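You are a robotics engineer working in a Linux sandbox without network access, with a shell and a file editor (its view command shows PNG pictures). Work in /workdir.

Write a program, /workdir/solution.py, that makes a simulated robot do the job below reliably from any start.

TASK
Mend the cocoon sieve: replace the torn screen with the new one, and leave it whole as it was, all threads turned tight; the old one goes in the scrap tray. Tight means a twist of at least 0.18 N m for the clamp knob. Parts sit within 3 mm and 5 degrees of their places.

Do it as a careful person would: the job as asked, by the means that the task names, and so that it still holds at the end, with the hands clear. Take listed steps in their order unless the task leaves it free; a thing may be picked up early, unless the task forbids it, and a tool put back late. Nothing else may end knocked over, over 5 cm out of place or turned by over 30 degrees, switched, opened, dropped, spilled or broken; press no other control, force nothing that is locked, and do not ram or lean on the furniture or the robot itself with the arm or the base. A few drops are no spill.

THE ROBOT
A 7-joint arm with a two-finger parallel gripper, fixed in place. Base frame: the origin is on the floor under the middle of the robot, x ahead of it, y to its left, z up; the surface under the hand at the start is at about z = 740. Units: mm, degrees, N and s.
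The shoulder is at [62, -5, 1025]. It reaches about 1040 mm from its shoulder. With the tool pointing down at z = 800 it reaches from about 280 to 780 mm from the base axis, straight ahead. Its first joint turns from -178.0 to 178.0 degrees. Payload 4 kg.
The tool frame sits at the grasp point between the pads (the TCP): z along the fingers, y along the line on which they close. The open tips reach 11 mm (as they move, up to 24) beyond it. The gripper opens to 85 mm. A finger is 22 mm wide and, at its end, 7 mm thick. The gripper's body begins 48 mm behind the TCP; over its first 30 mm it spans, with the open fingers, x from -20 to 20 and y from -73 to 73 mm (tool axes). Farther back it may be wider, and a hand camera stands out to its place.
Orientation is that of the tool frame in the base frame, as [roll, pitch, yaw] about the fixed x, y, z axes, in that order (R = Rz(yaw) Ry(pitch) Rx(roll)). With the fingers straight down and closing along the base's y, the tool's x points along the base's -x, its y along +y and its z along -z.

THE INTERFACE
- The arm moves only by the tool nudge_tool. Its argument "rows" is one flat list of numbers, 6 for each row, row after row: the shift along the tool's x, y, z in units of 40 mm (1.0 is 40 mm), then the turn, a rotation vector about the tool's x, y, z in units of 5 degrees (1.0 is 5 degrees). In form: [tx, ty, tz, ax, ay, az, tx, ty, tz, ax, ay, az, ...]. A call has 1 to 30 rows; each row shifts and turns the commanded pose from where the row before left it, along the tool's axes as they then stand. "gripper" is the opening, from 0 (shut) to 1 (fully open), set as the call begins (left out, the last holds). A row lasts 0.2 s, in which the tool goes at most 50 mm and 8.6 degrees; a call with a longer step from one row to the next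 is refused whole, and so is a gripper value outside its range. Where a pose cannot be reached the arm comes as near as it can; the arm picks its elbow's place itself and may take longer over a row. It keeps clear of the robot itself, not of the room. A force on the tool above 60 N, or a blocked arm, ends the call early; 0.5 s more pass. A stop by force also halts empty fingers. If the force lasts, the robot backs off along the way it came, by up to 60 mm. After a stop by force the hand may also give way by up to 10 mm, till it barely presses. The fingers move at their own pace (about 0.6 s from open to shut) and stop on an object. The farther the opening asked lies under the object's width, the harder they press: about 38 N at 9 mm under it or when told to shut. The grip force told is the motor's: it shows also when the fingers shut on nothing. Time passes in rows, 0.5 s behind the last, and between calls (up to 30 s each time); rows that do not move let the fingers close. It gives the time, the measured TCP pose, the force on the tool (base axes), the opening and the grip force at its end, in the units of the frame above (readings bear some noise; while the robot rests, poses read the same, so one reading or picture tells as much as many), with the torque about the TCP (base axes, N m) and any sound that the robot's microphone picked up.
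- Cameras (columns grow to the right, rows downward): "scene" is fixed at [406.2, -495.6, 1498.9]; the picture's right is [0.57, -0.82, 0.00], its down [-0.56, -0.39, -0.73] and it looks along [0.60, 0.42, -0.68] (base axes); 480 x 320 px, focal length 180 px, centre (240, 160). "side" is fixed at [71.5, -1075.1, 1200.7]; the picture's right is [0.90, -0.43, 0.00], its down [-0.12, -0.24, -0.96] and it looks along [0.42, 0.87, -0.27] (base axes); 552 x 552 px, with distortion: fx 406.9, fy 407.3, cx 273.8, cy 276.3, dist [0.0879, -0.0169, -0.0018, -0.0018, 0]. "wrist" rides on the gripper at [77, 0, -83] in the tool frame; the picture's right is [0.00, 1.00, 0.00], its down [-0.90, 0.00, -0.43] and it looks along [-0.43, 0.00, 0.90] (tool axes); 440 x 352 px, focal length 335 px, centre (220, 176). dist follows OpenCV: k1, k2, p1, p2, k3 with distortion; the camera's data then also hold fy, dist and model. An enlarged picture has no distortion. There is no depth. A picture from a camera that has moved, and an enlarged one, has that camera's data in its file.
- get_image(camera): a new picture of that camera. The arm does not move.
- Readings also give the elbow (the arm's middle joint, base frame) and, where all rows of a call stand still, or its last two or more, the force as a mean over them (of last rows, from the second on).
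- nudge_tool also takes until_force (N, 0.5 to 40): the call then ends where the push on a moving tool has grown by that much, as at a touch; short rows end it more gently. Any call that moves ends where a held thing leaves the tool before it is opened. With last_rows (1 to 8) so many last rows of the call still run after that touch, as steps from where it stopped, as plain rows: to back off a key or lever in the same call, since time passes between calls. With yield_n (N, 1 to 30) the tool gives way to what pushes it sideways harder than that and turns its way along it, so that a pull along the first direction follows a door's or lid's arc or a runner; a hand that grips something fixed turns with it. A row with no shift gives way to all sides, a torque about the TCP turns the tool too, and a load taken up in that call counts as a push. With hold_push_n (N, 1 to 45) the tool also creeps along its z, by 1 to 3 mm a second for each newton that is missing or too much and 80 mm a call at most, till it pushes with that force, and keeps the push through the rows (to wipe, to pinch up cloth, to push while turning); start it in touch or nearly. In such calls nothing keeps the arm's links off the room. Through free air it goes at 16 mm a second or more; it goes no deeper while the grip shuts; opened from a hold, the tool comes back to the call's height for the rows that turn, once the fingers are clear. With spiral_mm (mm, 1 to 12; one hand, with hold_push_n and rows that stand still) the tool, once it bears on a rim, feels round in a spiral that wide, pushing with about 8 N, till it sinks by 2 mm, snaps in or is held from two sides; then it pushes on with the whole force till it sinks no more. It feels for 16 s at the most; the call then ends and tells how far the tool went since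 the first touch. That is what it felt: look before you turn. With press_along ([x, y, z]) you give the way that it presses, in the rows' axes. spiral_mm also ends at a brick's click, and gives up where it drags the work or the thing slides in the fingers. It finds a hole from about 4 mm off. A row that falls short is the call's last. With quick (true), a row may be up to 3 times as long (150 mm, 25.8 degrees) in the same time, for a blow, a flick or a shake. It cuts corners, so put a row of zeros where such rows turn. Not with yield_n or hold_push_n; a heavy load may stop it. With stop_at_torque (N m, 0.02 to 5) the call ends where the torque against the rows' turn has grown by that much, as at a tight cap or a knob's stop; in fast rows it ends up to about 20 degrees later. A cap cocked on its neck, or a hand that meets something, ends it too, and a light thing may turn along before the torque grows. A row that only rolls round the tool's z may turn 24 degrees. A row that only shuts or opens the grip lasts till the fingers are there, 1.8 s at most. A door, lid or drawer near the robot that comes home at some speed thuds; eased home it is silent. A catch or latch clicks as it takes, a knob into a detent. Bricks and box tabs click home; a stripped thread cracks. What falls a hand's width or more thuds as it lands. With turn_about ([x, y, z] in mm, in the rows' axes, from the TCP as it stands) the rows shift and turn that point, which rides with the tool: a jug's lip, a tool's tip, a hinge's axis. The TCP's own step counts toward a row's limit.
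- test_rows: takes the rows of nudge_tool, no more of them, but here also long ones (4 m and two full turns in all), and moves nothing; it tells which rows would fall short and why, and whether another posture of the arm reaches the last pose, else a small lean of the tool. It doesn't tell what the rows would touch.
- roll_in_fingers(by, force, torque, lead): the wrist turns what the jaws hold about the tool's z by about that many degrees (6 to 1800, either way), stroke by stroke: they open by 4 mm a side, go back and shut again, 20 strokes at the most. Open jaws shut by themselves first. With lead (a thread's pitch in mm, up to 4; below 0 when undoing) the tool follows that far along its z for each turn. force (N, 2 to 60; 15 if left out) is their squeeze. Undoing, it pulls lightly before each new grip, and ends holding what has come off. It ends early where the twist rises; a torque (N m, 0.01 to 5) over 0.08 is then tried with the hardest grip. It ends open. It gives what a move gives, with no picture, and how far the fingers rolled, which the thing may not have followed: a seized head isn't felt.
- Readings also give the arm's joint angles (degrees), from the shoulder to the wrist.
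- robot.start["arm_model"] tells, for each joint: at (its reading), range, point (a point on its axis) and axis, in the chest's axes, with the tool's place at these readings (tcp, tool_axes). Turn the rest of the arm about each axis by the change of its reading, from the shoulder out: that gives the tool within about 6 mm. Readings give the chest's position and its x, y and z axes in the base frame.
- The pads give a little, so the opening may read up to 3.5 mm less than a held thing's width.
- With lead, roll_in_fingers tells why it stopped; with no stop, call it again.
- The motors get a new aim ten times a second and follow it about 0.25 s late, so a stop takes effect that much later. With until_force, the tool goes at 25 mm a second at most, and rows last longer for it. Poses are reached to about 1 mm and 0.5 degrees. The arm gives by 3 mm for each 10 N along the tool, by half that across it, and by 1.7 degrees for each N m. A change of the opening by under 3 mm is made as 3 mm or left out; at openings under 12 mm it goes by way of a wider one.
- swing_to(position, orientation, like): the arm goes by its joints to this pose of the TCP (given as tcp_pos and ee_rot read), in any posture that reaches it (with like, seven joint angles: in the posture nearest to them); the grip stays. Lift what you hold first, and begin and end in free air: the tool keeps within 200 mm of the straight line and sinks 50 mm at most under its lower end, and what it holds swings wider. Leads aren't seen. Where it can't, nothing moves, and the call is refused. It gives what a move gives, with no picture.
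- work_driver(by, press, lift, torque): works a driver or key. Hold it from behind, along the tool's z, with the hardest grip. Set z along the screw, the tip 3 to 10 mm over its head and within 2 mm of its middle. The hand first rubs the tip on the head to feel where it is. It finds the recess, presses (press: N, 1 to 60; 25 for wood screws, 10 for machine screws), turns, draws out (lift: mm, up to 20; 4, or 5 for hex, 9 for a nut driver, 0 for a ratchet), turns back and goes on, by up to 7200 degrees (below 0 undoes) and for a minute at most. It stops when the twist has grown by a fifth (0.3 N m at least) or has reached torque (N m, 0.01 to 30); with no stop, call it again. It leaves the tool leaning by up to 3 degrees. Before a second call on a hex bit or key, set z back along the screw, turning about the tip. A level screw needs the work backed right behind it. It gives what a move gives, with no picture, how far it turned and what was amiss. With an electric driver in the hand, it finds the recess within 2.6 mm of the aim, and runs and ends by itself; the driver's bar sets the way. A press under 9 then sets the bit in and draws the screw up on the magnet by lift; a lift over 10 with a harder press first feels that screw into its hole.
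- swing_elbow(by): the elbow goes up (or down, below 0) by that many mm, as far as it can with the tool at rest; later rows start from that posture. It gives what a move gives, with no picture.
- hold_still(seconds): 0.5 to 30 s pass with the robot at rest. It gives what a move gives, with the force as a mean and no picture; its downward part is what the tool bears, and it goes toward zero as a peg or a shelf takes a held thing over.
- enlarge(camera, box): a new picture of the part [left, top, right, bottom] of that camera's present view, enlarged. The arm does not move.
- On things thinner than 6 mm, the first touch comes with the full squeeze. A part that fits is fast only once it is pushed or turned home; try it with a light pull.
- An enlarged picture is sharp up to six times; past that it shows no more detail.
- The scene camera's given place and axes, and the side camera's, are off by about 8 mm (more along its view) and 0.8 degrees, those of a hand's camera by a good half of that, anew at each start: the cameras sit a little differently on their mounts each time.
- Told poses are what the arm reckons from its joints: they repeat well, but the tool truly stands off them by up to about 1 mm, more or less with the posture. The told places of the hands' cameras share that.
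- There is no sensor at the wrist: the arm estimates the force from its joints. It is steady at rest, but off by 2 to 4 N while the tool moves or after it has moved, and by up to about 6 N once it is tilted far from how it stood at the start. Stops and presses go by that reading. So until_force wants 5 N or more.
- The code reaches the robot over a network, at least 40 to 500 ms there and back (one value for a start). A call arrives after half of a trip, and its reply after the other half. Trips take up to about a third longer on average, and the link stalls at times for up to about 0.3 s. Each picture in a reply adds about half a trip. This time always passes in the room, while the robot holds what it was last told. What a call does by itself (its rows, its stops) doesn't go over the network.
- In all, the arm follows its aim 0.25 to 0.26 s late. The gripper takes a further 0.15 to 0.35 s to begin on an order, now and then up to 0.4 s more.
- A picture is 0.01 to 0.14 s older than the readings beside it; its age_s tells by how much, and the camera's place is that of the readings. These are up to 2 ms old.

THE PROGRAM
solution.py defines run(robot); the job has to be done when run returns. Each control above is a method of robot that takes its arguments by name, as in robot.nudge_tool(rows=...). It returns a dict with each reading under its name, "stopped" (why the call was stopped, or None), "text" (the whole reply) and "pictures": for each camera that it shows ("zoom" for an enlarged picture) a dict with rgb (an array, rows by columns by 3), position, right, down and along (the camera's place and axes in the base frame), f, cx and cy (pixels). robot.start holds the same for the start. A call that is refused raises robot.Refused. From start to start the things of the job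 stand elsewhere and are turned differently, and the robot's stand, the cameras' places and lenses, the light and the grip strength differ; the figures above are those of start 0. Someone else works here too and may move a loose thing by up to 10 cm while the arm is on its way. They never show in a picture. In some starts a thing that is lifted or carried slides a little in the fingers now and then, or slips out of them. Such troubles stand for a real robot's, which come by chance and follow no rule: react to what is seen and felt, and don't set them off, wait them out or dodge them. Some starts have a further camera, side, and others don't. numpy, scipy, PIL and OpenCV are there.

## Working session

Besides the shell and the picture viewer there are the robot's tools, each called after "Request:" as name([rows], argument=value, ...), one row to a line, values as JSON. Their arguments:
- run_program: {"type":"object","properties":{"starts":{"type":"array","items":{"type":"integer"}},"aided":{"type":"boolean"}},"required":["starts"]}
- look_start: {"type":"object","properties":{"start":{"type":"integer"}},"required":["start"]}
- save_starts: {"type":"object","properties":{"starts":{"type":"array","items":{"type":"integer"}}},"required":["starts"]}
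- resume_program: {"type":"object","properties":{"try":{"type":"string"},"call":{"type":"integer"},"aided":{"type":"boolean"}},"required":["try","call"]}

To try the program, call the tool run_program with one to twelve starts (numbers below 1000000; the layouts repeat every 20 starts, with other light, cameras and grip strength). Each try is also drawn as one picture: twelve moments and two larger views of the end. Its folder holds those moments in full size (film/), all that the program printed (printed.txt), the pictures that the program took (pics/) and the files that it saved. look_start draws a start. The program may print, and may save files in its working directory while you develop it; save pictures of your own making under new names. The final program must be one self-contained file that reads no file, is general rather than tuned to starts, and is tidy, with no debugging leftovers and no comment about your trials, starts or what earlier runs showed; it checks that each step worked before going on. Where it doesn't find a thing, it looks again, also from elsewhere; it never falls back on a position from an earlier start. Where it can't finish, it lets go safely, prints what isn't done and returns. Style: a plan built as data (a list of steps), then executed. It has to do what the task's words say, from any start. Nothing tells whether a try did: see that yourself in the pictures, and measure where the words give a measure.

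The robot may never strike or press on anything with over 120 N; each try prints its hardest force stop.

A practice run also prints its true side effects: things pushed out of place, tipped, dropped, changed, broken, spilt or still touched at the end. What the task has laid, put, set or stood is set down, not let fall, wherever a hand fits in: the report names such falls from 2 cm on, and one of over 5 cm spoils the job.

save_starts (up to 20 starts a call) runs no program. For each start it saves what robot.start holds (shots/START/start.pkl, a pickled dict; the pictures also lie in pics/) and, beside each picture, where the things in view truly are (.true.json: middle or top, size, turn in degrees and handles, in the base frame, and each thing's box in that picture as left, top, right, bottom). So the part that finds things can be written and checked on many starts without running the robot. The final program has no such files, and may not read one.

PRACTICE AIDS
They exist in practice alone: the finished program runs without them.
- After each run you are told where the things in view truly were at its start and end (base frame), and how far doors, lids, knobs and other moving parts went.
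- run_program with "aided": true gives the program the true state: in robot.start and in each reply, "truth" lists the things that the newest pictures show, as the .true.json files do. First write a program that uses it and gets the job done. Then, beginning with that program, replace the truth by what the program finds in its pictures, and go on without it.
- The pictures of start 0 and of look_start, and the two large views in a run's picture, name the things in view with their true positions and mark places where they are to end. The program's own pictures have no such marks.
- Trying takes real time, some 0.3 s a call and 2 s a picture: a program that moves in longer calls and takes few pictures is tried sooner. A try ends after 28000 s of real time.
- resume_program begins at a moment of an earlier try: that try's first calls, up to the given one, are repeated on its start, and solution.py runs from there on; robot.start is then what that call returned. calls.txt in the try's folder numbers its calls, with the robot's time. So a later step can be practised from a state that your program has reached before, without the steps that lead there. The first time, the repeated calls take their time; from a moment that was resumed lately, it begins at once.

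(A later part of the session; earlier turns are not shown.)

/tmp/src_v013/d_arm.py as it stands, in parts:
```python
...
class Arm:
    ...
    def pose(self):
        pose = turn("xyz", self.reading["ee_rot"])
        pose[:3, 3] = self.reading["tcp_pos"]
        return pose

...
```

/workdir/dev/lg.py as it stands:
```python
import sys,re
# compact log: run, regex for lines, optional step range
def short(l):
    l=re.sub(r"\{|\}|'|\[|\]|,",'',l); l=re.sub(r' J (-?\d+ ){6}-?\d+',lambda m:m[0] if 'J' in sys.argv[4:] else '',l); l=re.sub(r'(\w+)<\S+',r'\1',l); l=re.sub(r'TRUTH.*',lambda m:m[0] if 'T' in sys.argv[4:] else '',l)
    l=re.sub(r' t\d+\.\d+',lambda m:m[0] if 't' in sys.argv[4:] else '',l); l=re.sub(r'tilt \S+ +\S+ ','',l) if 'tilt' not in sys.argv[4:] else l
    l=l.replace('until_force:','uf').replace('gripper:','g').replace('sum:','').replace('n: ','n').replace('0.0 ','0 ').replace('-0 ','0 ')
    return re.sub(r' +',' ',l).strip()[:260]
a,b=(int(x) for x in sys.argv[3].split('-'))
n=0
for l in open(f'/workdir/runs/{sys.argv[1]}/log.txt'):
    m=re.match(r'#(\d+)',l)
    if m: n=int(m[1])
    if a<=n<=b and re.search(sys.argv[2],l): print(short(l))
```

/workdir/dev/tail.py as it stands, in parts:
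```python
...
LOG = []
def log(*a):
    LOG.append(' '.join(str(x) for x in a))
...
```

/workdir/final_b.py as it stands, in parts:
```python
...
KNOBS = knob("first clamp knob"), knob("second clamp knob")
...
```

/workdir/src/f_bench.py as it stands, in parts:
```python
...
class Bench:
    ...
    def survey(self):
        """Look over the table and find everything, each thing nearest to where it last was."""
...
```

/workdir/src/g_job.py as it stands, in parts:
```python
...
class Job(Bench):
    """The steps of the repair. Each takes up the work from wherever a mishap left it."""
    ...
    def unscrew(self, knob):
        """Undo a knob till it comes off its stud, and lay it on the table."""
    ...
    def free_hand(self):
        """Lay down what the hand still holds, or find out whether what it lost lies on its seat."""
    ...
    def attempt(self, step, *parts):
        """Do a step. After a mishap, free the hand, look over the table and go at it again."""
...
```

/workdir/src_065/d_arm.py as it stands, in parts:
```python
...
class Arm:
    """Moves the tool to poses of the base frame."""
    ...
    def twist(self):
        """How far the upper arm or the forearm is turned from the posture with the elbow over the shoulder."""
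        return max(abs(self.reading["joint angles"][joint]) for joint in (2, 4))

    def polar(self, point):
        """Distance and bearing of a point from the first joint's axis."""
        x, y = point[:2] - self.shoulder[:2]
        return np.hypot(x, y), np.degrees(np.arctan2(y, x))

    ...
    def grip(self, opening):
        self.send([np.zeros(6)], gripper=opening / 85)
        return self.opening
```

```bash
cd /workdir && cat src/f_bench.py; cat dev/build.py; cat dev/tail.py
```

```text
# ---------------------------------------------------------------- the bench

PLACES = grid(np.arange(150.0, 1150.0, 3.0), np.arange(-900.0, 600.0, 3.0))
ALL_YAWS = np.arange(0.0, 180.0, 3.0)
# distance, bearing, height and lean of the tool for a look over the whole table, and for a second one
SURVEYS = ([(430, bearing, 480, 17) for bearing in (36, 2, -32, -66)]
           + [(560, bearing, 470, 29) for bearing in (-58, -32, -6, 20)],
           [(620, bearing, 430, 36) for bearing in (33, 7, -19, -45)]
           + [(440, bearing, 380, 10) for bearing in (-70, -45, -20, 5, 30)])
# how far a pose may be off, in its six ways
LEVEL = np.array([5, 5, 0.15, 0.02, 0.02, 3])
UNSURE = np.array([6, 6, 6, 0.5, 0.5, 3])
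CLEAR = 205.0           # height over the table at which the hand and its load pass over everything
HIGH = 480.0            # and at which the arm can swing freely


def footprint(pose, half, margin):
    local = carry(inv(pose), np.dstack([PLACES, np.zeros(PLACES.shape[:2])]))
    return (abs(local[..., 0]) < half[0] + margin) & (abs(local[..., 1]) < half[1] + margin)


def distances(places, pose):
    return norm(places - pose[:2, 3], axis=-1)


def apart(pose, other):
    """How far the holes of a screen would move between two poses."""
    holes = [[STUD_X, 0, 0], [-STUD_X, 0, 0]]
    return norm((carry(pose, holes) - carry(other, holes))[:, :2], axis=1).max()


def same_way(pose, like):
    """The parts look the same end for end: of the two poses, the one that is turned like the other."""
    return pose @ turn("z", 180) if pose[:3, 0] @ like[:3, 0] < 0 else pose


class Bench:
    """What is known of the table and the things on it, and the looks that keep it true."""

    def __init__(self, robot):
        self.robot, self.arm = robot, Arm(robot)
        self.eye = Eye(self.arm.pose, robot.start["pictures"]["wrist"])
        self.table = TABLE
        self.pan = self.home = None                 # the pan's pose at the height of the table, and where it belongs
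        self.fitted = [*SCREENS, *KNOBS]            # what is on the studs
        self.loose = {NEW: None, TRAY: None}        # the poses of everything else
        self.bare = None                            # where the table showed bare
        self.held = self.grasp = self.in_hand = None

    @property
    def top(self):
        """The uppermost layer of the sieve."""
        return max([PAN, *(part for part in self.fitted if part not in KNOBS)], key=seat_height)

    def seat(self, part):
        """A part's pose in the finished sieve."""
        along = STUD_X * (1 - 2 * KNOBS.index(part)) if part in KNOBS else 0
        return self.pan @ shift(along, 0, seat_height(part))

    def place_of(self, part):
        return self.loose[part] if part in self.loose else self.seat(part)

    def note(self, part, pose):
        if part in self.loose:
            self.loose[part] = flat(*pose[:3, 3], yaw_of(pose))
        else:
            before = np.eye(4) if self.pan is None else self.pan
            self.pan = same_way(flat(*pose[:2, 3], self.table, yaw_of(pose)), before)

    def travel(self, goal, **options):
        if self.arm.twist > 110:
            self.arm.straighten(self.table + HIGH)
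        self.arm.travel(self.arm.raised(goal, 0), self.table + CLEAR, **options)

    def look(self):
        """Take a picture. It tells the tool's pose more finely than the readings do."""
        view = View(self.eye, self.robot.get_image(camera="wrist")["pictures"]["wrist"], self.arm.opening)
        self.arm.pose = view.tool
        return view

    def spot_near(self, part, views, guess, radius):
        axis = np.arange(-radius - norm(part.half) - 8, radius + norm(part.half) + 8, 2.0)
        places = grid(guess[0, 3] + axis, guess[1, 3] + axis)
        yaws = yaw_of(guess) + (np.zeros(1) if part in KNOBS else np.arange(-12, 13, 3))
        return self.eye.spot(part, views, guess[2, 3], places, yaws, 1.0 * (distances(places, guess) > radius))

    def sight(self, part, views, guess, radius=20, give=LEVEL):
        """The part's pose if it shows within the radius of the guess, else None."""
        pose, _ = self.spot_near(part, views, guess, radius)
        pose, agreement = self.eye.fit(part, views, pose, give * [1, 1, 1, 1, 1, part not in KNOBS])
        return pose if agreement > 0.55 else None

    def guess_mount(self, part, groups, guess):
        """Take the camera's mount under which a part's outline shows best in these groups of views."""
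        def match(mount):
            self.eye.mount = mount
            return sum(self.spot_near(part, views, guess, 30)[1] for views in groups)

        self.eye.mount = max(MOUNTS, key=match)

    def locate(self, part, radius=20):
        """See from here just where a part is."""
        view = self.look()
        if self.held:
            view.cover_part(self.held, view.tool @ self.in_hand)
        pose = self.sight(part, [view], self.place_of(part), radius)
        if pose is None:
            raise Trouble(f"the {part.name} is not where it should be")
        self.note(part, pose)
        return self.place_of(part)

    def overlook(self, part):
        """See from high above just where a large thing is."""
        distance, bearing = self.arm.polar(self.place_of(part)[:3, 3])
        near = np.clip(distance - 35, 380, 620)
        lean = 25.5 + np.degrees(np.arctan2(distance - 35 - near, 400))
        self.travel(hand(self.arm.point(near, bearing, self.table + 320), bearing, lean), gripper=1.0)
        return self.locate(part)

    # ---- the whole table

    def sweep(self, stations):
        views = []
        for distance, bearing, height, lean in stations:
            self.travel(hand(self.arm.point(distance, bearing, self.table + height), bearing, lean), gripper=1.0)
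            views.append(self.look())
        return views

    def survey(self):
        """Look over the table and find everything, each thing nearest to where it last was."""
        mark = KNOB_PAIR if set(KNOBS) <= set(self.fitted) else self.top if self.fitted else PLATE
        self.arm.straighten(self.table + HIGH)
        views = []
        for stations in SURVEYS:
            views += self.sweep(stations)
            if self.bare is None:
                rgb, known = self.eye.plan_view(views, lambda view: view.rgb, PLACES, self.table)
                middle = distances(PLACES, shift(*self.arm.point(500, -20, 0))) < 280
                self.eye.table_colour = np.median(rgb[known & middle], 0).astype(np.float32)
            if self.home is None:       # the camera is not calibrated yet
                guess, _ = self.eye.spot(mark, views, self.table + seat_height(mark), PLACES, ALL_YAWS)
                self.guess_mount(mark, [views], guess)
            found, missing = {}, []
            for part, last in {mark: self.pan, **self.loose}.items():
                penalty = 0.0 if last is None else distances(PLACES, last) / 1000
                for other, pose in found.items():
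                    if other.half == part.half or part in KNOBS and other is mark:
                        penalty = penalty + footprint(pose, other.half, 0)
                height = self.table + (seat_height(mark) if part is mark else part.height)
                pose, score = self.eye.spot(part, views, height, PLACES, [0] if part in KNOBS else ALL_YAWS, penalty)
                if score < part.least_score:
                    missing.append(part.name)
                else:
                    found[part] = pose if last is None else same_way(pose, last)
            if not missing:
                break
        before = self.pan
        for part, pose in found.items():
            self.note(part, pose)
        if self.home is not None and norm((self.pan - before)[:2, 3]) > 25:     # someone else has moved the sieve
            self.home = self.pan @ inv(before) @ self.home
        self.map_table(views)
        if missing:
            raise Trouble("not found: " + ", ".join(missing))

    def map_table(self, views):
        """Mark where the table is bare: even, of its own colour, and all of a piece."""
        colours, known = self.eye.plan_view(views, View.colours, PLACES, self.table)
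        colours = cv2.GaussianBlur(colours.astype(np.float32), (0, 0), 1.0)
        light = np.maximum(colours.mean(-1), 0.01)
        even = norm(np.gradient(light), axis=0) < 0.06
        grey = np.ptp(colours, axis=-1) < 0.16 * light
        bare = (known & even & grey & (light > 0.6) & (light < 1.35)).astype(np.uint8)
        _, pieces, sizes, _ = cv2.connectedComponentsWithStats(bare, connectivity=4)
        self.bare = pieces == 1 + np.argmax(sizes[1:, cv2.CC_STAT_AREA])

    def touch_table(self):
        """Feel how high the table is."""
        grasp = knob_grasp(self.arm.polar(self.pan[:3, 3])[1] - yaw_of(self.pan))
        tool = self.find_room(KNOBS[0], grasp, self.pan) @ grasp.tool
        tool[2, 3] = self.table + tip_reach(0)
        self.travel(shift(0, 0, 40) @ tool, gripper=0.0)
        if not self.arm.feel(shift(0, 0, 4) @ tool, step=4) and not self.arm.feel(shift(0, 0, -25) @ tool, step=1):
            raise Trouble("the table was not felt")
        rise = shift(0, 0, self.arm.pose[2, 3] - tool[2, 3])
        self.table += rise[2, 3]
        self.pan = rise @ self.pan
        self.loose = {part: rise @ pose for part, pose in self.loose.items()}

    def calibrate(self):
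        """Look at the sieve from all round to learn how the camera sits on the hand."""
        views, top = [], self.seat(FRAME)
        bearing = self.arm.polar(top[:3, 3])[1]
        for roll, aside, height in ((-135, 50, 155), (-135, -50, 110), (-45, -50, 155), (-45, 50, 110),
                                    (45, 50, 155), (45, -50, 110), (135, -50, 155), (135, 50, 110)):
            over = hand(top[:3, 3] + [0, 0, height], bearing + roll)
            self.travel(over @ shift(0.4 * height - 55, aside), gripper=1.0)
            views.append(self.look())
        self.guess_mount(FRAME, [[view] for view in views], top)
        for radius, give, needed in ((30, UNSURE, 4), (6, LEVEL, 6)):
            poses = {view: self.sight(FRAME, [view], top, radius, give) for view in views}
            poses = {view: pose for view, pose in poses.items() if pose is not None}
            if len(poses) < needed:
                raise Trouble("the clamp frame does not show from enough sides")
            top = self.eye.calibrate(list(poses), list(poses.values()), top[2, 3])
        self.note(FRAME, top)
        self.home = self.pan

    # ---- choosing

    def things(self):
        return {KNOB_PAIR: self.seat(KNOB_PAIR), **self.loose}

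    def clearance(self, pose, grasp):
        """How far the hand stays from all things but the one that its grip is over."""
        gaps = [np.inf]
        for thing, place in self.things().items():
            local = carry(inv(place) @ pose, grasp.sweep)
            outside = np.c_[abs(local[:, :2]), local[:, 2]][:, None] - thing.boxes
            if outside[0, :, :2].max(-1).min() > 0:
                gaps.append(outside.max(-1).min())
        return min(gaps)

    def strain(self, pose, grasp, margin=6):
        """How awkward a grasp is with the part at this pose; infinite if it is out of reach or would hit something."""
        tool = pose @ grasp.tool
        spare, roll = min(np.multiply(self.arm.leeway(tool), (1, 2))), abs(self.arm.wrist_roll(tool))
        if spare < 8 + margin or (gap := self.clearance(pose, grasp)) < margin:
            return np.inf
        wrist = max(0, roll - 80) / 2 + 4 * max(0, roll - 150)
        return max(0, 90 - spare) + 3 * max(0, 20 - gap) + wrist + abs(grasp.lean)

    def strains(self, grasps, *poses):
        return np.array([sum(self.strain(pose, grasp) for pose in poses) for grasp in grasps])

    def best_grasp(self, part, grasps, *goals):
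        """The grasp that is easiest both where the part is and at its goals."""
        strains = self.strains(grasps, self.place_of(part), *goals)
        if not np.isfinite(strains).any():
            raise Trouble(f"the {part.name} is out of reach")
        return grasps[strains.argmin()]

    def taken(self, things, margin):
        return np.any([footprint(pose, thing.half, margin) for thing, pose in things.items()], 0)

    def find_room(self, part, grasp, near, kept=()):
        """A bare place close to a pose, where the part can be laid down in this grasp and picked up again."""
        square = np.dstack([grid(*[np.arange(-150.0, 151.0, 3.0)] * 2), np.zeros((101, 101))])
        choices = []
        for margin, extra in ((22, 0), (12, 500)):
            taken = (~self.bare | self.taken(self.things() | dict(kept), 0.7 * margin)).astype(np.float32)
            for swing in np.arange(-180, 180, 15):
                yaw = yaw_of(near) + swing
                shape = np.all(abs(carry(turn("z", -yaw), square))[..., :2] < np.add(part.half, (10, margin)), -1)
                places = PLACES[::4, ::4][cv2.filter2D(taken, -1, shape.astype(np.float32))[::4, ::4] < 0.5]
                costs = distances(places, near) + abs(swing) + extra
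                choices += [(cost, *place, yaw) for cost, place in zip(costs, places)]
        best = np.inf, None
        for cost, x, y, yaw in sorted(choices):
            if cost > best[0]:
                break
            pose = flat(x, y, self.table + part.height, yaw)
            cost += 3 * self.strain(pose, grasp, 18)
            if grasp.lean and cost < best[0]:
                cost += 3 * self.strains(grasps_of(part), pose, self.seat(part)).min()
            if cost < best[0]:
                best = cost, pose
        if best[1] is None:
            raise Trouble(f"there is no room for the {part.name}")
        return best[1]


import sys,glob,pickle,base64,argparse
ap=argparse.ArgumentParser();ap.add_argument('--resume');ap.add_argument('--step',type=int);ap.add_argument('--last',type=int,default=999);ap.add_argument('--extra');ap.add_argument('--final',action='store_true')
a=ap.parse_args()
src=''.join(open(f).read() for f in sorted(glob.glob('/workdir/src/*.py')))
if not a.final:
    res=None
    if a.resume:
        n,blob=pickle.load(open(f'/workdir/runs/{a.resume}/meta.pkl','rb'))['states'][a.step]
        res=(a.step,base64.b64encode(blob).decode());print('resume at call (within that try)',n)
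    am=pickle.load(open('/workdir/shots/0/start.pkl','rb'))['arm_model']
    import numpy as np; src+='\nARM_MODEL='+repr({k:np.asarray(v).tolist() for k,v in am.items()})
    src+=f'\nRESUME={res!r}\nLAST={a.last}\n'+open('/workdir/dev/tail.py').read()
    if a.extra: src+=open(a.extra).read()
open('/workdir/solution.py','w').write(src);compile(src,'solution.py','exec')

# ================= development harness
import pickle, time as _time, traceback, base64, zlib, sys as _sys
np.set_printoptions(precision=2, suppress=True, linewidth=250)
PARTS = {p.name: p for p in (FRAME, YELLOW, GREEN, TORN, NEW, TRAY, PAN, KNOB_PAIR, *KNOBS)}
class _P(pickle.Pickler):
    def persistent_id(s, o):
        return o.name if isinstance(o, Part) else ('G', o.tool.tolist(), float(o.thickness), float(o.lean)) if isinstance(o, Grasp) else None
class _U(pickle.Unpickler):
    def persistent_load(s, n): return PARTS[n] if isinstance(n, str) else Grasp(np.array(n[1]), *n[2:])
def _dump(o):
    import io; f = io.BytesIO(); _P(f).dump(o); return zlib.compress(f.getvalue())
def _load(b):
    import io; return _U(io.BytesIO(zlib.decompress(b))).load()
LOG = []
def log(*a):
    LOG.append(' '.join(str(x) for x in a))
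def _callers():
    f = _sys._getframe(2); out = []
    while f:
        if isinstance(f.f_locals.get('self'), Job) and f.f_code.co_name not in ('g', 'attempt'): out.append(f.f_code.co_name)
        f = f.f_back
    return '<'.join(out[:4])
_ti = Exception.__init__
def _tinit(self, *a): _ti(self, *a); log('!!!! TROUBLE', *a)
Trouble.__init__ = _tinit
class Spy:
    def __init__(s, robot):
        s._r = robot; s.start = robot.start; s.Refused = robot.Refused; s.n = 0; s.meta = []; s.truth = {}; s.job = None
    def __getattr__(s, name):
        def call(**kw):
            r = getattr(s._r, name)(**kw); s.n += 1
            k = dict(kw)
            if 'rows' in k:
                rows = np.reshape(k.pop('rows'), (-1, 6)); k['n'] = len(rows); k['sum'] = (rows.sum(0) * [40, 40, 40, 5, 5, 5]).round(1).tolist()
            if 'gripper' in k: k['gripper'] = round(float(k['gripper']) * 85)
            k = {a: (round(float(b), 2) if isinstance(b, (float, np.floating)) else b) for a, b in k.items()}
            if r.get('pictures'):
                j = s.job
                s.meta.append(dict(n=s.n, tag=_callers(), kw=kw, opening=j.arm.opening, truth=r.get('truth'), held=j.held.name if j.held else None, in_hand=j.in_hand, pan=j.pan, table=j.table, mount=j.eye.mount, told=j.eye.told_mount, colour=j.eye.table_colour, stack=[p.name for p in j.fitted], loose={p.name: v for p, v in j.loose.items()}))
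                tr = []
                for t in r.get('truth') or []:
                    if 'centre' in t and any(w in t['name'] for w in ('screen', 'clamp', 'pan', 'tray')):
                        v = (t['name'], *t['centre'], t['yaw'], t.get('tilt'))
                        if v not in s.truth: s.truth[v] = 1; tr.append(' '.join(str(x) for x in v))
                log(f'#{s.n} pic{len(s.meta) - 1}', _callers(), k if name != 'get_image' else '', ('TRUTH ' + '; '.join(tr)) if tr else '')
            elif 'tcp_pos' in r:
                extra = [x[:160] for x in r['text'].split('\n') if not x.startswith(('time', 'tcp_pos', 'ee_rot', 'force:', 'moment', 'width', 'grasp_f', 'joint', 'elbow', 'chest', 'mean force', 'stopped in row'))]
                log(f'#{s.n} t{r["time"]}', _callers(), name if name != 'nudge_tool' else '', k, r['tcp_pos'], r['ee_rot'], 'F', r['force'], 'M', r['moment'], 'w', r['width'], 'J', [round(x) for x in r['joint angles']], ('STOP ' + r["stopped"][:200]) if r['stopped'] else '', extra or '')
            else: log(f'#{s.n}', name, k, r['text'][:300])
            return r
        return call
def _wrap(cls, name, fmt):
    f = getattr(cls, name)
    def g(self, *a, **k):
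        r = f(self, *a, **k); log('     ', name, fmt(self, a, r)); return r
    g.__name__ = name
    setattr(cls, name, g)
def _pp(p): return 'None' if p is None else f'{p[:3, 3]} yaw {yaw_of(p):.2f} tilt {change_of(inv(flat(0, 0, 0, yaw_of(p))) @ p)[3:5]}'
_wrap(Eye, 'fit', lambda s, a, r: f'{a[0].name} {_pp(r[0])} q {r[1]:.2f}')
_sp = Eye.spot
def _spl(self, *a, **k):
    r = _sp(self, *a, **k)
    if 'match' not in _callers2(): log('      spot', f'{a[0].name} {_pp(r[0])} s {r[1]:.2f}')
    return r
Eye.spot = _spl
_wrap(Eye, 'calibrate', lambda s, a, r: f'{_pp(r)} mount {change_of(inv(MOUNT) @ s.mount)}')
_wrap(Job, 'check_hold', lambda s, a, r: f'slid {change_of(s.grasp.tool @ s.in_hand)}' if s.held else '')
_wrap(Job, 'gauge', lambda s, a, r: f'rise {r[1]:.2f}')
_wrap(Job, 'turn_home', lambda s, a, r: f'borne {r:.2f}')
_wrap(Arm, 'tug', lambda s, a, r: f'rise {r:.2f}')
_fp = Arm.centre
def _fpl(self, aim, *a):
    r = _fp(self, aim, *a); log('      centre', change_of(inv(aim) @ r[0])[:2], 'play', round(r[1], 1), 'res', change_of(inv(r[0]) @ self.pose)[:2]); return r
Arm.centre = _fpl
_go = Arm.try_go
def _tg(self, *goals, **k):
    r = _go(self, *goals, **k); e = self.pose[:3, 3] - goals[-1][:3, 3]
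    if 'slip_on' in _callers2(): log('      err', e, change_of(self.pose @ inv(goals[-1]))[3:])
    return r
def _callers2():
    f = _sys._getframe(1); out = []
    while f: out.append(f.f_code.co_name); f = f.f_back
    return out
Arm.try_go = _tg
SKIP = ('robot', 'arm', 'eye', 'survey_views')
def _state(job): return _dump(({k: v for k, v in vars(job).items() if k not in SKIP}, vars(job.eye)))
def _finish(spy, states):
    open('log.txt', 'w').write('\n'.join(LOG) + '\n')
    pickle.dump(dict(meta=spy.meta, states=states), open('meta.pkl', 'wb'))
def run(robot):
    if 'arm_model' not in robot.start: robot.start['arm_model'] = ARM_MODEL
    if 'wrist' not in (robot.start.get('pictures') or {}): robot.start['pictures'] = {'wrist': dict(position=[0, 0, 0], right=[1, 0, 0], down=[0, 1, 0], along=[0, 0, 1])}
    spy = Spy(robot); job = spy.job = Job(spy); states = {}; first = 0
    if RESUME:
        first, blob = RESUME; a, b = _load(base64.b64decode(blob)); vars(job).update(a); vars(job.eye).update(b)
    try:
        if 'experiment' in globals(): return experiment(job, first)
        for i, (step, *args) in enumerate(PLAN):
            if i < first: continue
            if i >= LAST: break
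            states[i] = (spy.n, _state(job)); log(f'==== step {i} after call {spy.n}', step.__name__, [getattr(a, 'name', a) for a in args])
            if not job.attempt(step, *args): job.give_up(); raise Trouble('gave up at step %d' % i)
            states[i + 1] = (spy.n, _state(job))
            if 'after' in globals(): after(job, i)
        print('DONE')
    except Exception as e:
        log(traceback.format_exc()); print('FAILED', repr(e)[:200])
    finally:
        _finish(spy, states)
```

```bash
cd /workdir && ls runs | sed 's/_start.*//' | sort | uniq -c | tail -30 | tr '\n' ' '; echo; grep -l "out of reach" runs/0[4-7]*/log.txt | wc -l; for f in $(grep -l "out of reach" runs/0[4-7]*/log.txt); do echo $f $(grep -c "out of reach" $f) $(grep "out of reach" $f | grep -o "joint [0-9] at its end" | sort | uniq -c | tr '\n' ' '); done; echo; grep -H "refused" runs/0[3-7]*/log.txt | cut -c1-260 | head -20; grep -H "tug rise" runs/070*/log.txt | awk '{print $1,$NF}' | sed 's#runs/##; s#/log.txt:##' | awk '{a[$1]=a[$1]" "$2} END{for(k in a)print k,a[k]}'
```

```text
      2 035       8 036       1 037       1 038       8 039       1 040      12 041       8 042      12 049      12 050      12 051       1 052       1 053       1 054       1 055       1 056       1 057       1 058       1 059       1 060       1 061       1 062      12 063      12 064      12 065      12 066       1 067       1 068       1 069       8 070 
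1
runs/070_start293/log.txt 8 8 joint 1 at its end

runs/063_start253/log.txt:!!!! TROUBLE the arm refused a move (it found no way there; nothing moved)
070_start296  0.00 0.00 0.00 0.00 0.00
070_start287  0.10 0.00 0.00 0.00
070_start298  0.00 0.00 0.00 0.00 -0.10
070_start127  0.00 0.00 0.00 0.00
070_start280  0.00 0.10 0.00 0.00 0.00
070_start291  0.00 0.00 0.00 0.00 0.10
070_start293  0.00 0.00
070_start284  0.00 0.00 0.00 0.00 0.00 0.10
```

```bash
cd /workdir && cat > dev/jl.py <<'EOF'
import re,sys,glob,numpy as np
for f in sorted(sum((glob.glob(f'/workdir/runs/{p}*/log.txt') for p in sys.argv[1:]),[])):
    rows=[];step=None;sw=0
    for l in open(f):
        if l.startswith('==== step'): step=int(l.split()[2])
        m=re.search(r"J \[([^\]]*)\]",l)
        if m:
            J=[int(x) for x in m.group(1).split(',')]
            p=re.search(r"\} \[([^\]]*)\]",l); 
            if not p: continue
            P=[float(x) for x in p.group(1).split(',')]
            b=np.degrees(np.arctan2(P[1]+5,P[0]-62))
            rows.append([step,*J,J[0]-b])
            if 'swing_to' in l: sw+=1
    if not rows: continue
    R=np.array(rows,float)
    def mx(k): i=np.abs(R[:,k]).argmax(); return f'{R[i,k]:5.0f}@{R[i,0]:<2.0f}'
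    print(f.split('/')[-2].ljust(14),'J1',mx(1),'J3',mx(3),'J5',mx(5),'J7',mx(7),'J1-b',mx(8),'swings',sw)
EOF
python3 dev/jl.py 05 06 070; python3 - <<'EOF'
import pickle
print(pickle.load(open('/workdir/shots/0/start.pkl','rb'))['arm_model']['range'])
EOF
```

```text
050_start220   J1   -68@6  J3  -137@6  J5    54@6  J7   175@6  J1-b   -69@6  swings 3
050_start221   J1   -52@6  J3   -68@6  J5    46@6  J7   172@6  J1-b   -36@6  swings 2
050_start223   J1   -58@6  J3   -99@7  J5    57@6  J7   174@17 J1-b   -95@7  swings 4
050_start224   J1    52@2  J3   -83@6  J5    53@6  J7   172@6  J1-b   -45@6  swings 5
050_start227   J1   -51@11 J3   -81@6  J5    51@6  J7   172@6  J1-b   -46@6  swings 1
050_start228   J1   -67@9  J3   -99@6  J5    58@6  J7   176@6  J1-b   -52@6  swings 3
050_start230   J1   -71@11 J3   -70@6  J5    47@6  J7   172@6  J1-b   -38@6  swings 1
050_start231   J1  -102@5  J3   -70@4  J5    39@6  J7   169@6  J1-b   -62@5  swings 2
050_start233   J1  -118@6  J3  -142@6  J5    55@5  J7   175@6  J1-b  -118@6  swings 3
050_start235   J1   -57@6  J3   -67@6  J5    46@6  J7   173@6  J1-b   -36@6  swings 1
050_start236   J1   -54@8  J3   -70@6  J5    47@6  J7   172@6  J1-b   -38@6  swings 3
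050_start306   J1   -78@9  J3   -84@6  J5    52@6  J7   172@5  J1-b   -49@0  swings 3
052_start111   J1  -102@5  J3   -70@4  J5   -38@4  J7   170@6  J1-b   -62@5  swings 3
061_start111   J1  -133@nan J3   -70@nan J5   -52@nan J7   105@nan J1-b   -91@nan swings 1
062_start111   J1   -78@nan J3   -67@nan J5  -150@nan J7    74@nan J1-b   -38@nan swings 1
063_start251   J1  -101@4  J3   -72@4  J5  -125@4  J7   172@4  J1-b   -62@4  swings 5
063_start252   J1   -88@6  J3  -129@6  J5    58@6  J7   175@6  J1-b    74@16 swings 4
063_start253   J1  -109@6  J3  -132@6  J5    56@5  J7   172@5  J1-b  -111@6  swings 2
063_start254   J1   -86@9  J3   -70@6  J5    45@6  J7   172@6  J1-b   -40@6  swings 2
063_start255   J1   -71@4  J3   -66@6  J5    46@6  J7   173@6  J1-b   -38@4  swings 2
063_start256   J1   -52@8  J3   -69@6  J5   -47@4  J7   172@6  J1-b    44@0  swings 3
063_start257   J1   -67@6  J3   -82@6  J5    53@6  J7   172@6  J1-b   -44@6  swings 2
063_start258   J1  -136@0  J3   -84@6  J5    53@6  J7   173@6  J1-b  -126@0  swings 6
063_start259   J1   -68@6  J3    80@16 J5   -64@4  J7   175@17 J1-b    54@16 swings 3
063_start262   J1   -80@9  J3   -74@0  J5   -41@16 J7   170@6  J1-b   -46@0  swings 5
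063_start263   J1   118@0  J3  -105@6  J5   -60@4  J7   175@17 J1-b    99@0  swings 5
063_start267   J1   -50@11 J3   -82@6  J5    51@6  J7   172@6  J1-b   -47@6  swings 2
064_start260   J1   -68@6  J3  -138@6  J5    54@6  J7   175@6  J1-b   -69@6  swings 2
064_start261   J1   -52@6  J3   -68@6  J5    46@6  J7   172@6  J1-b   -36@6  swings 1
064_start264   J1   -82@10 J3   -83@6  J5    53@6  J7   172@6  J1-b   -45@6  swings 4
064_start265   J1   -83@6  J3  -103@6  J5    59@6  J7   174@17 J1-b   -82@8  swings 4
064_start266   J1   -75@6  J3   -83@6  J5    52@6  J7   172@5  J1-b   -52@8  swings 4
064_start268   J1   -63@6  J3  -102@6  J5   -63@4  J7   174@6  J1-b    55@16 swings 4
064_start269   J1   117@0  J3  -106@6  J5    56@6  J7   175@17 J1-b    95@0  swings 3
064_start270   J1   -72@11 J3    91@0  J5    46@6  J7   172@6  J1-b    54@0  swings 4
064_start271   J1  -102@4  J3   -74@4  J5   -55@4  J7   171@6  J1-b   -62@4  swings 5
064_start272   J1   -86@6  J3  -128@6  J5    58@6  J7   175@6  J1-b    72@16 swings 4
064_start273   J1   -76@6  J3  -144@6  J5    55@5  J7   175@6  J1-b   -76@6  swings 3
064_start276   J1   -54@8  J3   -70@6  J5    47@6  J7   173@6  J1-b    39@0  swings 2
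070_start127   J1   -51@11 J3   -83@6  J5    52@6  J7   172@6  J1-b   -47@6  swings 2
070_start280   J1   -69@6  J3  -137@6  J5    55@6  J7   175@6  J1-b   -70@6  swings 2
070_start284   J1    63@0  J3   -83@6  J5    53@6  J7   173@6  J1-b    49@0  swings 4
070_start287   J1   -54@11 J3    95@0  J5   -98@4  J7   172@6  J1-b    54@0  swings 5
070_start291   J1   105@0  J3    76@0  J5   -62@4  J7   171@6  J1-b    97@0  swings 3
070_start293   J1  -175@6  J3  -109@6  J5   -58@6  J7   172@5  J1-b  -127@6  swings 2
070_start296   J1   -70@12 J3   -69@6  J5   -90@4  J7   172@6  J1-b    46@0  swings 3
070_start298   J1   -95@6  J3   -82@5  J5   -53@4  J7   172@5  J1-b    51@13 swings 6
[[-175.0, 175.0], [-126.0, 126.0], [-175.0, 175.0], [2.0, 145.0], [-175.0, 175.0], [-117.0, 117.0], [-175.0, 175.0]]
```

```bash
cd /workdir && grep -n -B6 -A6 "refused" runs/063_start253/log.txt | cut -c1-330; echo; grep -n "swing_to" runs/050_start233/log.txt runs/06[34]_start2{53,60,73,52,72}/log.txt runs/070_start280/log.txt 2>/dev/null | grep -v "step 0" | sed 's/swing_to.*like/ like/' | cut -c1-260
```

```text
125-#70 t481.4 wind<unscrew roll_in_fingers {'by': -720, 'lead': -1.0, 'force': 30} [252.2, -2.0, 898.9] [179.4, -0.5, 118.8] F [0.5, 1.0, 0.7] M [-0.05, -0.12, -0.15] w 41.2 J [-68, 47, -110, 140, 47, 68, 48]  ['fingers rolled: -720.0', 'strokes: 5']
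126-#71 t482.3 wind<unscrew  {'n': 1, 'sum': [0.0, 0.0, 0.0, 0.6, -0.5, 0.0]} [252.3, -1.9, 899.0] [179.8, -0.2, 118.8] F [0.4, 1.4, 0.8] M [-0.08, -0.04, -0.09] w 41.2 J [-68, 46, -109, 139, 47, 68, 48]  
127-#72 t553.0 wind<unscrew roll_in_fingers {'by': -720, 'lead': -1.0, 'force': 30} [252.4, -2.4, 906.1] [-179.1, 0.3, 119.3] F [0.7, -1.2, -0.2] M [0.13, 0.15, -0.21] w 26.9 J [-68, 45, -110, 138, 45, 69, 50] STOP it has come off its thread and is still held ['fingers rolled: -720.0', 'strokes: 6', 'stopped: it has come off its
128-#73 t553.9 unscrew  {'gripper': 0, 'n': 1, 'sum': [0.0, 0.0, 0.0, 0.0, 0.0, 0.0]} [252.4, -2.4, 906.1] [-179.1, 0.3, 119.3] F [0.7, -1.2, -0.2] M [0.13, 0.15, -0.2] w 26.9 J [-68, 45, -110, 138, 45, 69, 50]  
129-#74 t555.2 lift<unscrew  {'until_force': 8, 'n': 3, 'sum': [-0.1, -0.2, -15.0, 0.0, 0.0, 0.0]} [252.3, -2.3, 921.6] [-179.1, 0.3, 119.3] F [0.1, -0.7, 0.2] M [0.01, 0.08, -0.06] w 26.9 J [-70, 44, -113, 136, 43, 72, 52]  
130-#75 t560.4 travel<set_down<park<unscrew  {'n': 4, 'sum': [-0.8, -2.3, -148.1, 0.0, 0.0, 0.0]} [252.5, -2.1, 1069.7] [-179.1, 0.2, 119.3] F [0.6, 0.1, -2.0] M [-0.12, 0.07, -0.23] w 26.9 J [-77, 42, -132, 114, 29, 97, 59]  
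131:!!!! TROUBLE the arm refused a move (it found no way there; nothing moved)
132-#76 t567.4 travel<set_down<park<unscrew swing_to {'position': [489.9744155066924, -4.690629987345736, 1219.7], 'orientation': [-179.1, 0.2, 119.3], 'like': [-0.6250200740174968, 5, 0, 72, 0, 86, 119.92187822933636]} [490.1, -4.8, 1219.9] [-179.1, 0.3, 119.2] F [0.4, 0.2, 0.0] M [-0.02, 0.02, -0.3] w 26.9 J [-1, 19, -1, 51, 1
133-#77 t571.6 travel<set_down<park<unscrew  {'n': 14, 'sum': [-123.5, -162.6, 409.9, -0.7, 0.9, 74.9]} [318.1, -120.0, 813.2] [-180.0, -0.1, 44.5] F [0.6, 0.9, -0.7] M [-0.11, 0.14, -0.16] w 26.9 J [-18, 23, 9, 135, -9, 23, 80]  
134-#78 t574.5 set_down<park<unscrew  {'until_force': 6.0, 'n': 9, 'sum': [-0.1, -0.1, 43.3, 0.0, -0.1, 0.2]} [318.0, -119.7, 769.4] [-179.9, -0.1, 44.0] F [-0.4, 0.6, 1.7] M [-0.11, -0.08, 0.1] w 26.9 J [-22, 31, 5, 137, -12, 13, 81] STOP stopped in row 9: the force on the tool changed by as much as was asked; the commanded pos
135-#79 t576.8 let_go<set_down<park<unscrew  {'gripper': 44, 'n': 1, 'sum': [0.0, 0.0, 0.0, 0.0, 0.0, 0.0]} [317.9, -119.9, 768.5] [-179.9, -0.1, 44.0] F [-0.4, 0.5, 1.2] M [-0.14, -0.07, -0.03] w 43.9 J [-22, 31, 5, 137, -12, 13, 81]  
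136-#80 t577.9 let_go<set_down<park<unscrew  {'n': 2, 'sum': [0.1, -0.1, -30.0, 0.0, 0.0, 0.0]} [317.4, -119.6, 799.2] [180.0, -0.1, 44.1] F [0.9, 0.2, 0.0] M [-0.07, 0.06, -0.12] w 43.9 J [-20, 25, 7, 136, -10, 20, 80]  
137-#81 t578.9 travel<look_over<set_down<park  {'gripper': 44, 'n': 1, 'sum': [0.2, 0.7, -37.7, 0.0, -0.1, -0.2]} [318.4, -120.0, 836.4] [-179.9, -0.1, 44.5] F [-1.8, 0.5, -0.4] M [-0.14, -0.28, -0.18] w 43.9 J [-17, 19, 10, 133, -7, 28, 77]  

runs/050_start233/log.txt:3:#2 t8.2 survey  like': [59.36905446810929, 5, 0, 72, 0, 86, 0]} [279.0, 370.2, 1219.9] [179.9, -17.0, 59.3] F [1.1, 0.7, 0.1] M [-0.11, 0.22, 0.01] w 85.3 J [61, 4, 2, 72, 0, 86, 0]  
runs/050_start233/log.txt:81:#39 t82.4   like': [15.393811400770359, 5, 0, 72, 0, 86, 0]} [474.0, 114.1, 1220.0] [-179.9, -17.0, 15.6] F [0.5, 1.0, -0.8] M [-0.15, 0.11, -0.05] w 84.7 J [20, 4, 5, 72, -1, 86, 1]  
runs/050_start233/log.txt:136:#81 t576.0 travel<set_down<park<unscrew  like': [-0.9715061384967203, 5, 0, 72, 0, 86, 0]} [489.6, -6.9, 1219.4] [-180.0, -16.9, -0.7] F [1.7, 1.6, 1.2] M [-0.15, 0.41, -0.2] w 27.2 J [-5, 5, -4, 72, 0, 86, 0]  
runs/063_start253/log.txt:3:#2 t8.9 survey  like': [45.392855557861054, 5, 0, 72, 0, 86, 0]} [362.1, 306.4, 1220.2] [180.0, -17.0, 45.4] F [-0.1, 1.1, -1.1] M [-0.29, -0.35, -0.16] w 85.1 J [46, 5, 1, 72, 0, 86, 0]  
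runs/063_start253/log.txt:132:#76 t567.4 travel<set_down<park<unscrew  like': [-0.6250200740174968, 5, 0, 72, 0, 86, 119.92187822933636]} [490.1, -4.8, 1219.9] [-179.1, 0.3, 119.2] F [0.4, 0.2, 0.0] M [-0.02, 0.02, -0.3] w 26.9 J [-1, 19, -1, 51, 1, 111, 120] 
runs/064_start260/log.txt:3:#2 t8.1 survey  like': [58.60463416897948, 5, 0, 72, 0, 86, 0]} [283.9, 366.4, 1219.8] [-179.8, -17.1, 58.7] F [-0.9, -0.8, -2.0] M [0.28, -0.13, 0.01] w 85.1 J [61, 4, 3, 73, -1, 86, 1]  
runs/064_start260/log.txt:134:#79 t586.8 travel<set_down<park<unscrew  like': [-0.3442623434078441, 5, 0, 72, 0, 86, 0]} [490.2, -2.5, 1219.1] [179.9, -16.8, -0.2] F [0.4, -1.2, -0.2] M [0.26, 0.08, -0.09] w 28.1 J [-5, 5, -5, 72, 1, 86, 0]  
runs/064_start273/log.txt:3:#2 t8.1 survey  like': [57.62598569099682, 5, 0, 72, 0, 86, 0]} [289.8, 362.9, 1219.6] [-179.9, -17.0, 57.5] F [-1.1, -2.4, -1.6] M [0.28, -0.15, -0.15] w 85.2 J [62, 4, 5, 72, -1, 86, 1]  
runs/064_start273/log.txt:81:#39 t95.5   like': [15.000770306637373, 5, 0, 72, 0, 86, 0]} [475.2, 110.8, 1220.0] [179.6, -16.9, 15.2] F [-0.4, -1.8, -0.9] M [0.32, -0.03, 0.0] w 84.8 J [16, 5, 1, 72, 0, 86, 0]  
runs/064_start273/log.txt:136:#81 t615.4 travel<set_down<park<unscrew  like': [-2.099904517645174, 5, 0, 72, 0, 86, 0]} [489.9, -15.8, 1220.5] [179.9, -17.0, -2.1] F [-0.3, -2.0, -0.1] M [0.32, 0.0, 0.14] w 27.2 J [-3, 5, -1, 72, 0, 86, 0]  
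runs/063_start252/log.txt:3:#2 t9.7 survey  like': [-16.95700074859143, 5, 0, 72, 0, 86, 0]} [471.3, -125.2, 1220.5] [-180.0, -17.1, -16.9] F [-1.4, -0.4, -0.2] M [0.01, -0.27, 0.01] w 85.2 J [-14, 4, 4, 72, -1, 86, 1]  
runs/063_start252/log.txt:134:#79 t594.9 travel<set_down<park<unscrew  like': [-29.335704408972525, 5, 0, 72, 0, 86, 0]} [434.5, -210.4, 1220.0] [179.7, -16.9, -29.1] F [1.2, 0.3, -0.3] M [-0.04, 0.05, 0.09] w 26.8 J [-34, 5, -5, 72, 1, 86, 0]  
runs/063_start252/log.txt:233:#148 t749.6 survey  like': [-33.13901705176637, 5, 0, 72, 0, 86, 0]} [420.4, -235.1, 1219.9] [179.8, -16.8, -33.1] F [0.9, -0.9, 0.1] M [0.06, 0.0, 0.02] w 24.0 J [-34, 5, -2, 72, 0, 86, 0]  
runs/063_start252/log.txt:542:#340 t1512.9   like': [-29.017410492946603, 5, 0, 72, 0, 86, 0]} [436.2, -208.5, 1220.0] [179.8, -16.8, -28.9] F [0.3, -0.2, -1.6] M [-0.09, -0.07, 0.32] w 43.5 J [-22, 4, 8, 72, -1, 86, 1]  
runs/064_start272/log.txt:3:#2 t9.1   like': [21.395884957085762, 5, 0, 72, 0, 86, 0]} [460.4, 156.9, 1219.4] [179.8, -16.9, 21.5] F [-0.8, 0.0, -0.2] M [-0.18, -0.14, -0.08] w 85.1 J [17, 5, -5, 72, 1, 86, 0]  
runs/064_start272/log.txt:5:#4 t10.7 survey  like': [21.398133821889438, 5, 0, 72, 0, 86, 0]} [460.4, 156.9, 1219.4] [179.8, -16.9, 21.5] F [-0.7, 0.0, -0.2] M [-0.18, -0.11, -0.08] w 85.1 J [17, 5, -5, 72, 1, 86, 0]  
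runs/064_start272/log.txt:136:#81 t582.5 travel<set_down<park<unscrew  like': [-29.314939797674935, 5, 0, 72, 0, 86, 0]} [434.9, -210.5, 1220.3] [180.0, -16.9, -29.0] F [-0.4, 0.0, -0.3] M [-0.06, -0.01, -0.09] w 26.8 J [-34, 5, -5, 72, 0, 86, 0]  
runs/064_start272/log.txt:513:#323 t1404.0   like': [-29.124805141562813, 5, 0, 72, 0, 86, 0]} [435.4, -209.3, 1220.6] [-180.0, -17.3, -29.0] F [-1.1, 1.7, -0.6] M [-0.39, -0.15, -0.04] w 44.1 J [-23, 4, 8, 73, -1, 86, 1]  
runs/070_start280/log.txt:3:#2 t9.1 survey  like': [-26.198167528718077, 5, 0, 72, 0, 86, 0]} [445.7, -189.8, 1219.5] [-179.9, -17.2, -26.3] F [-0.4, -0.2, -0.9] M [0.11, -0.09, -0.2] w 85.3 J [-20, 4, 7, 73, -1, 86, 1]  
runs/070_start280/log.txt:147:#89 t612.5 travel<set_down<park<unscrew  like': [-0.5916737641473554, 5, 0, 72, 0, 86, 0]} [490.2, -4.8, 1219.3] [179.9, -16.8, -0.3] F [-0.1, -1.1, -2.2] M [0.28, 0.03, -0.27] w 28.1 J [-3, 5, -3, 72, 0, 86, 0]  
```

```bash
cd /workdir && python3 - <<'EOF'
p='src/d_arm.py'; s=open(p).read()
old='''        """How far the upper arm or the forearm is turned from the posture with the elbow over the shoulder."""
        return max(abs(self.reading["joint angles"][joint]) for joint in (2, 4))
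'''
new='''        """How far the shoulder, upper arm or forearm is turned from the posture with the elbow over the shoulder."""
        shoulder, _, upper, _, lower, *_ = self.reading["joint angles"]
        return max(abs(shoulder - self.polar(self.pose[:3, 3])[1]), abs(upper), abs(lower))
'''
assert old in s; open(p,'w').write(s.replace(old,new))
p='src/f_bench.py'; s=open(p).read()
old='if self.arm.twist > 110:'; assert old in s; open(p,'w').write(s.replace(old,'if self.arm.twist > 100:'))
EOF
cat > dev/x10.py <<'EOF'

_new_twist = Arm.twist
def _tw(self):
    if not any('fell short' in l for l in LOG): return max(abs(self.reading["joint angles"][j]) for j in (2, 4)) - 20
    return _new_twist.fget(self)
Arm.twist = property(_tw)
def experiment(job, first):
    job.arm.grip(job.arm.opening)
    Job.unscrew(job, KNOBS[1]) if False else None
    try:
        job.unscrew(KNOBS[1])
    except Trouble as t:
        print('trouble', t)
        job.free_hand(); job.survey()
    print('ok', job.attempt(Job.unscrew, KNOBS[1]))
EOF
python3 dev/build.py --resume 070_start293 --step 6 --extra dev/x10.py; sed -n 64,68p runs/070_start293/calls.txt | cut -c1-200
```

```text
resume at call (within that try) 66
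64 333.0 s nudge_tool
65 334.0 s nudge_tool
66 334.1 s get_image
67 339.0 s nudge_tool
68 339.1 s get_image
```

Request:
resume_program(try="070_start293", call=65, aided=true)

```text
start 293: the program ran to its end; ended at 645 s after 51 calls; force stops 0; side effects: none; picture: runs/071_start293/film.png
truly, at the start (base frame, mm): sieve pan middle [339.0, 55.0, 809.0], turned -139.0 degrees; new screen middle [699.0, -376.0, 751.0], turned -93.0 degrees; green screen middle [339.0, 55.0, 817.0], turned -139.0 degrees; yellow screen middle [339.0, 55.0, 839.0], turned -139.0 degrees; clamp frame middle [339.0, 55.0, 858.0], turned -139.0 degrees; clamp knob middle [410.0, 116.0, 873.0], turned -139.0 degrees; clamp knob middle [269.0, -5.0, 873.0], turned -139.0 degrees; torn screen middle [339.0, 55.0, 795.0], turned -139.0 degrees; scrap tray top [614.0, -7.0, 744.0], turned -82.0 degrees; scrap tray middle [614.0, -7.0, 757.0], turned -82.0 degrees
truly, at the end (base frame, mm): sieve pan middle [338.0, 56.0, 809.0], turned -140.0 degrees; new screen middle [699.0, -376.0, 751.0], turned -93.0 degrees; green screen middle [338.0, 56.0, 817.0], turned -140.0 degrees; yellow screen middle [338.0, 56.0, 839.0], turned -140.0 degrees; clamp frame middle [338.0, 56.0, 858.0], turned -140.0 degrees; clamp knob middle [474.0, 13.0, 747.0], turned 68.0 degrees; clamp knob middle [247.0, -216.0, 747.0], turned 154.0 degrees; torn screen middle [338.0, 56.0, 795.0], turned -140.0 degrees; scrap tray top [614.0, -7.0, 744.0], turned -82.0 degrees
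trouble the arm fell short of its goal
ok True
```

```bash
cd /workdir && python3 dev/lg.py 071_start293 '.' 18-40 J | cut -c1-250
```

```text
#18 wind roll_in_fingers by: -720 lead: -1.0 force: 30 267.0 -4.1 905.6 179.8 0.1 138.3 F 2.1 -2.0 0.3 M 0.19 0.2 0.01 w 26.9 J -112 -1 -105 137 -2 43 146 STOP it has come off its thread and is still held fingers rolled: -200 strokes: 2 stopped: it h
#19 unscrew g 0 n1 0 0 0 0 0 0 267.0 -4.1 905.6 179.9 0.1 138.3 F 2.1 -2.0 0.4 M 0.18 0.2 0 w 26.9 J -112 -1 -105 137 -2 43 146
#20 lift uf 8 n3 0 0 -15.0 0 0 0 267.3 -4.0 921.2 179.8 0.1 138.3 F 1.8 0.9 -0.1 M -0.19 0.25 0.04 w 26.9 J -110 5 -109 135 6 47 135
#21 travel n30 -45.5 106.2 -23.7 0.4 -0.4 230.3 263.2 -183.6 945.2 180 0 -91.7 F 1.3 -1.1 -1.1 M 0.19 0.16 0.02 w 26.9 J -154 -21 -90 122 -25 60 -14
#22 travel n9 35.5 5.9 132.8 0.1 0 39.7 246.4 -215.7 855.3 -179.7 0 -131.6 F 2.0 -1.1 0.7 M 0.01 0.16 0.19 w 26.9 J -175 -49 -88 130 -56 66 -13 out of reach approached as far as the arm canrow 8 (row 8: joint 1 at its end (1 is at the shoulder); shor
!!!! TROUBLE the arm fell short of its goal
#23 free_hand g 0 n1 0 0 0 0 0 0 246.5 -215.6 855.5 -179.7 0 -131.6 F 1.9 -1.0 0.6 M 0 0.15 0.18 w 26.9 J -175 -49 -88 130 -56 66 -13
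#24 free_hand uf 20 n18 0 -0.5 -89.6 0 0 0 246.7 -215.6 944.7 -179.8 -0.1 -131.5 F 0.9 -0.4 -0.8 M 0 0.09 0 w 26.9 J -167 -43 -75 121 -42 76 -23
#25 travel n4 0.2 -0.4 -125.4 0 0 0 247.0 -216.1 1070.1 -179.7 -0.1 -131.6 F 1.7 -1.0 -0.8 M 0.07 0.12 0.07 w 26.9 J -161 -37 -62 104 -32 94 -31
#26 travel swing_to position341.28530753175426 -325.04967123658616 1220.1 orientation180 -17 -49.12700889231016 like: -49.12700889231016 5 0 72 0 86 0 341.6 -324.9 1220.1 -180 -17.0 -49.1 F 1.6 -2.6 0.2 M 0.24 0.09 -0.01 w 26.9 J -53 5 -4 72 0 86 0
#27 travel n15 -146.9 81.7 383.4 -12.1 -17.0 81.2 244.9 -215.3 811.8 -179.9 -0.1 -131.7 F 2.3 -2.9 0 M 0.34 0.26 0.05 w 26.9 J -48 23 2 135 -2 22 -80
#28 set_down uf 6.0 n9 -0.2 -1.2 41.5 -0.1 -0.1 -0.2 246.5 -216.1 770.2 -180 0 -131.6 F 0.2 -2.0 0.1 M 0.32 0 0.15 w 26.9 J -48 31 1 136 -3 13 -80
#29 set_down uf 5 n5 0.3 0.4 4.4 0 0 -0.1 247.2 -216.4 766.7 -179.9 -0.1 -131.1 F 1.9 -2.6 -1.1 M 0.38 0.28 0.1 w 26.9 J -49 32 1 136 -2 12 -79
#30 let_go g 44 n1 0 0 0 0 0 0 247.2 -216.3 766.7 -179.9 -0.1 -131.1 F 2.0 -2.6 -1.0 M 0.37 0.29 0.1 w 44.2 J -49 32 1 136 -2 12 -79
#31 let_go n2 0.1 -0.1 -30 0 0 0 246.4 -216.4 796.4 -179.9 -0.1 -131.1 F 2.2 -0.7 -1.7 M 0.04 0.36 0.12 w 44.2 J -48 26 2 135 -2 19 -79
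#32 travel g 44 n2 0 0.5 -40.9 -0.1 -0.1 0.4 245.5 -216.0 838.0 -179.8 -0.1 -131.7 F 1.0 -1.3 -0.9 M 0.23 0.26 -0.05 w 44.2 J -47 18 3 133 -2 28 -80
#33 pic2 look
spot second clamp knob 246.2 -217.8 755.1 yaw -131.50 s 0.92
fit second clamp knob 247.38 -216.35 755.07 yaw -131.50 tilt 0. -0. q 1.00
#34 survey n6 -0.1 -0.5 -232.0 0 0 0 246.4 -217.8 1069.5 179.9 0.3 -131.6 F 1.1 -0.6 0.1 M 0.06 0.08 0.05 w 44.2 J -44 -3 6 105 0 78 -82
#35 survey swing_to position339.50563358686065 -326.5813273918334 1220.1 orientation180 -17 -49.43987389197712 like: -49.43987389197712 5 0 72 0 86 0 339.3 -326.4 1220.3 -179.8 -16.9 -49.4 F 2.0 -2.4 -0.6 M 0.27 0.08 0.03 w 44.2 J -44 4 7 72 -1 86 1
#36 travel g 85 n17 -26.4 -640.3 -6.6 24.7 -0.1 -81.7 409.1 252.5 1217.5 -179.9 -16.9 35.8 F 1.7 -1.4 -0.1 M -0.01 0.02 0.26 w 85.1 J 9 6 -32 72 4 86 -3
#37 pic3 look
#38 travel g 85 n7 -10.5 253.6 -6.1 -10 0 32.4 489.7 16.2 1220.7 179.8 -16.6 2.1 F 1.7 -2.2 -0.8 M 0.09 0.11 0.17 w 85.1 J -10 5 -14 71 2 87 -2
#39 pic4 look
#40 travel g 85 n7 -10.9 255.8 -2.1 -9.7 0.3 32.7 422.9 -227.7 1220.9 -179.7 -17.4 -32.1 F 2.9 -0.4 0.6 M -0.01 0.34 0 w 85.1 J -30 4 3 73 -1 86 1
```

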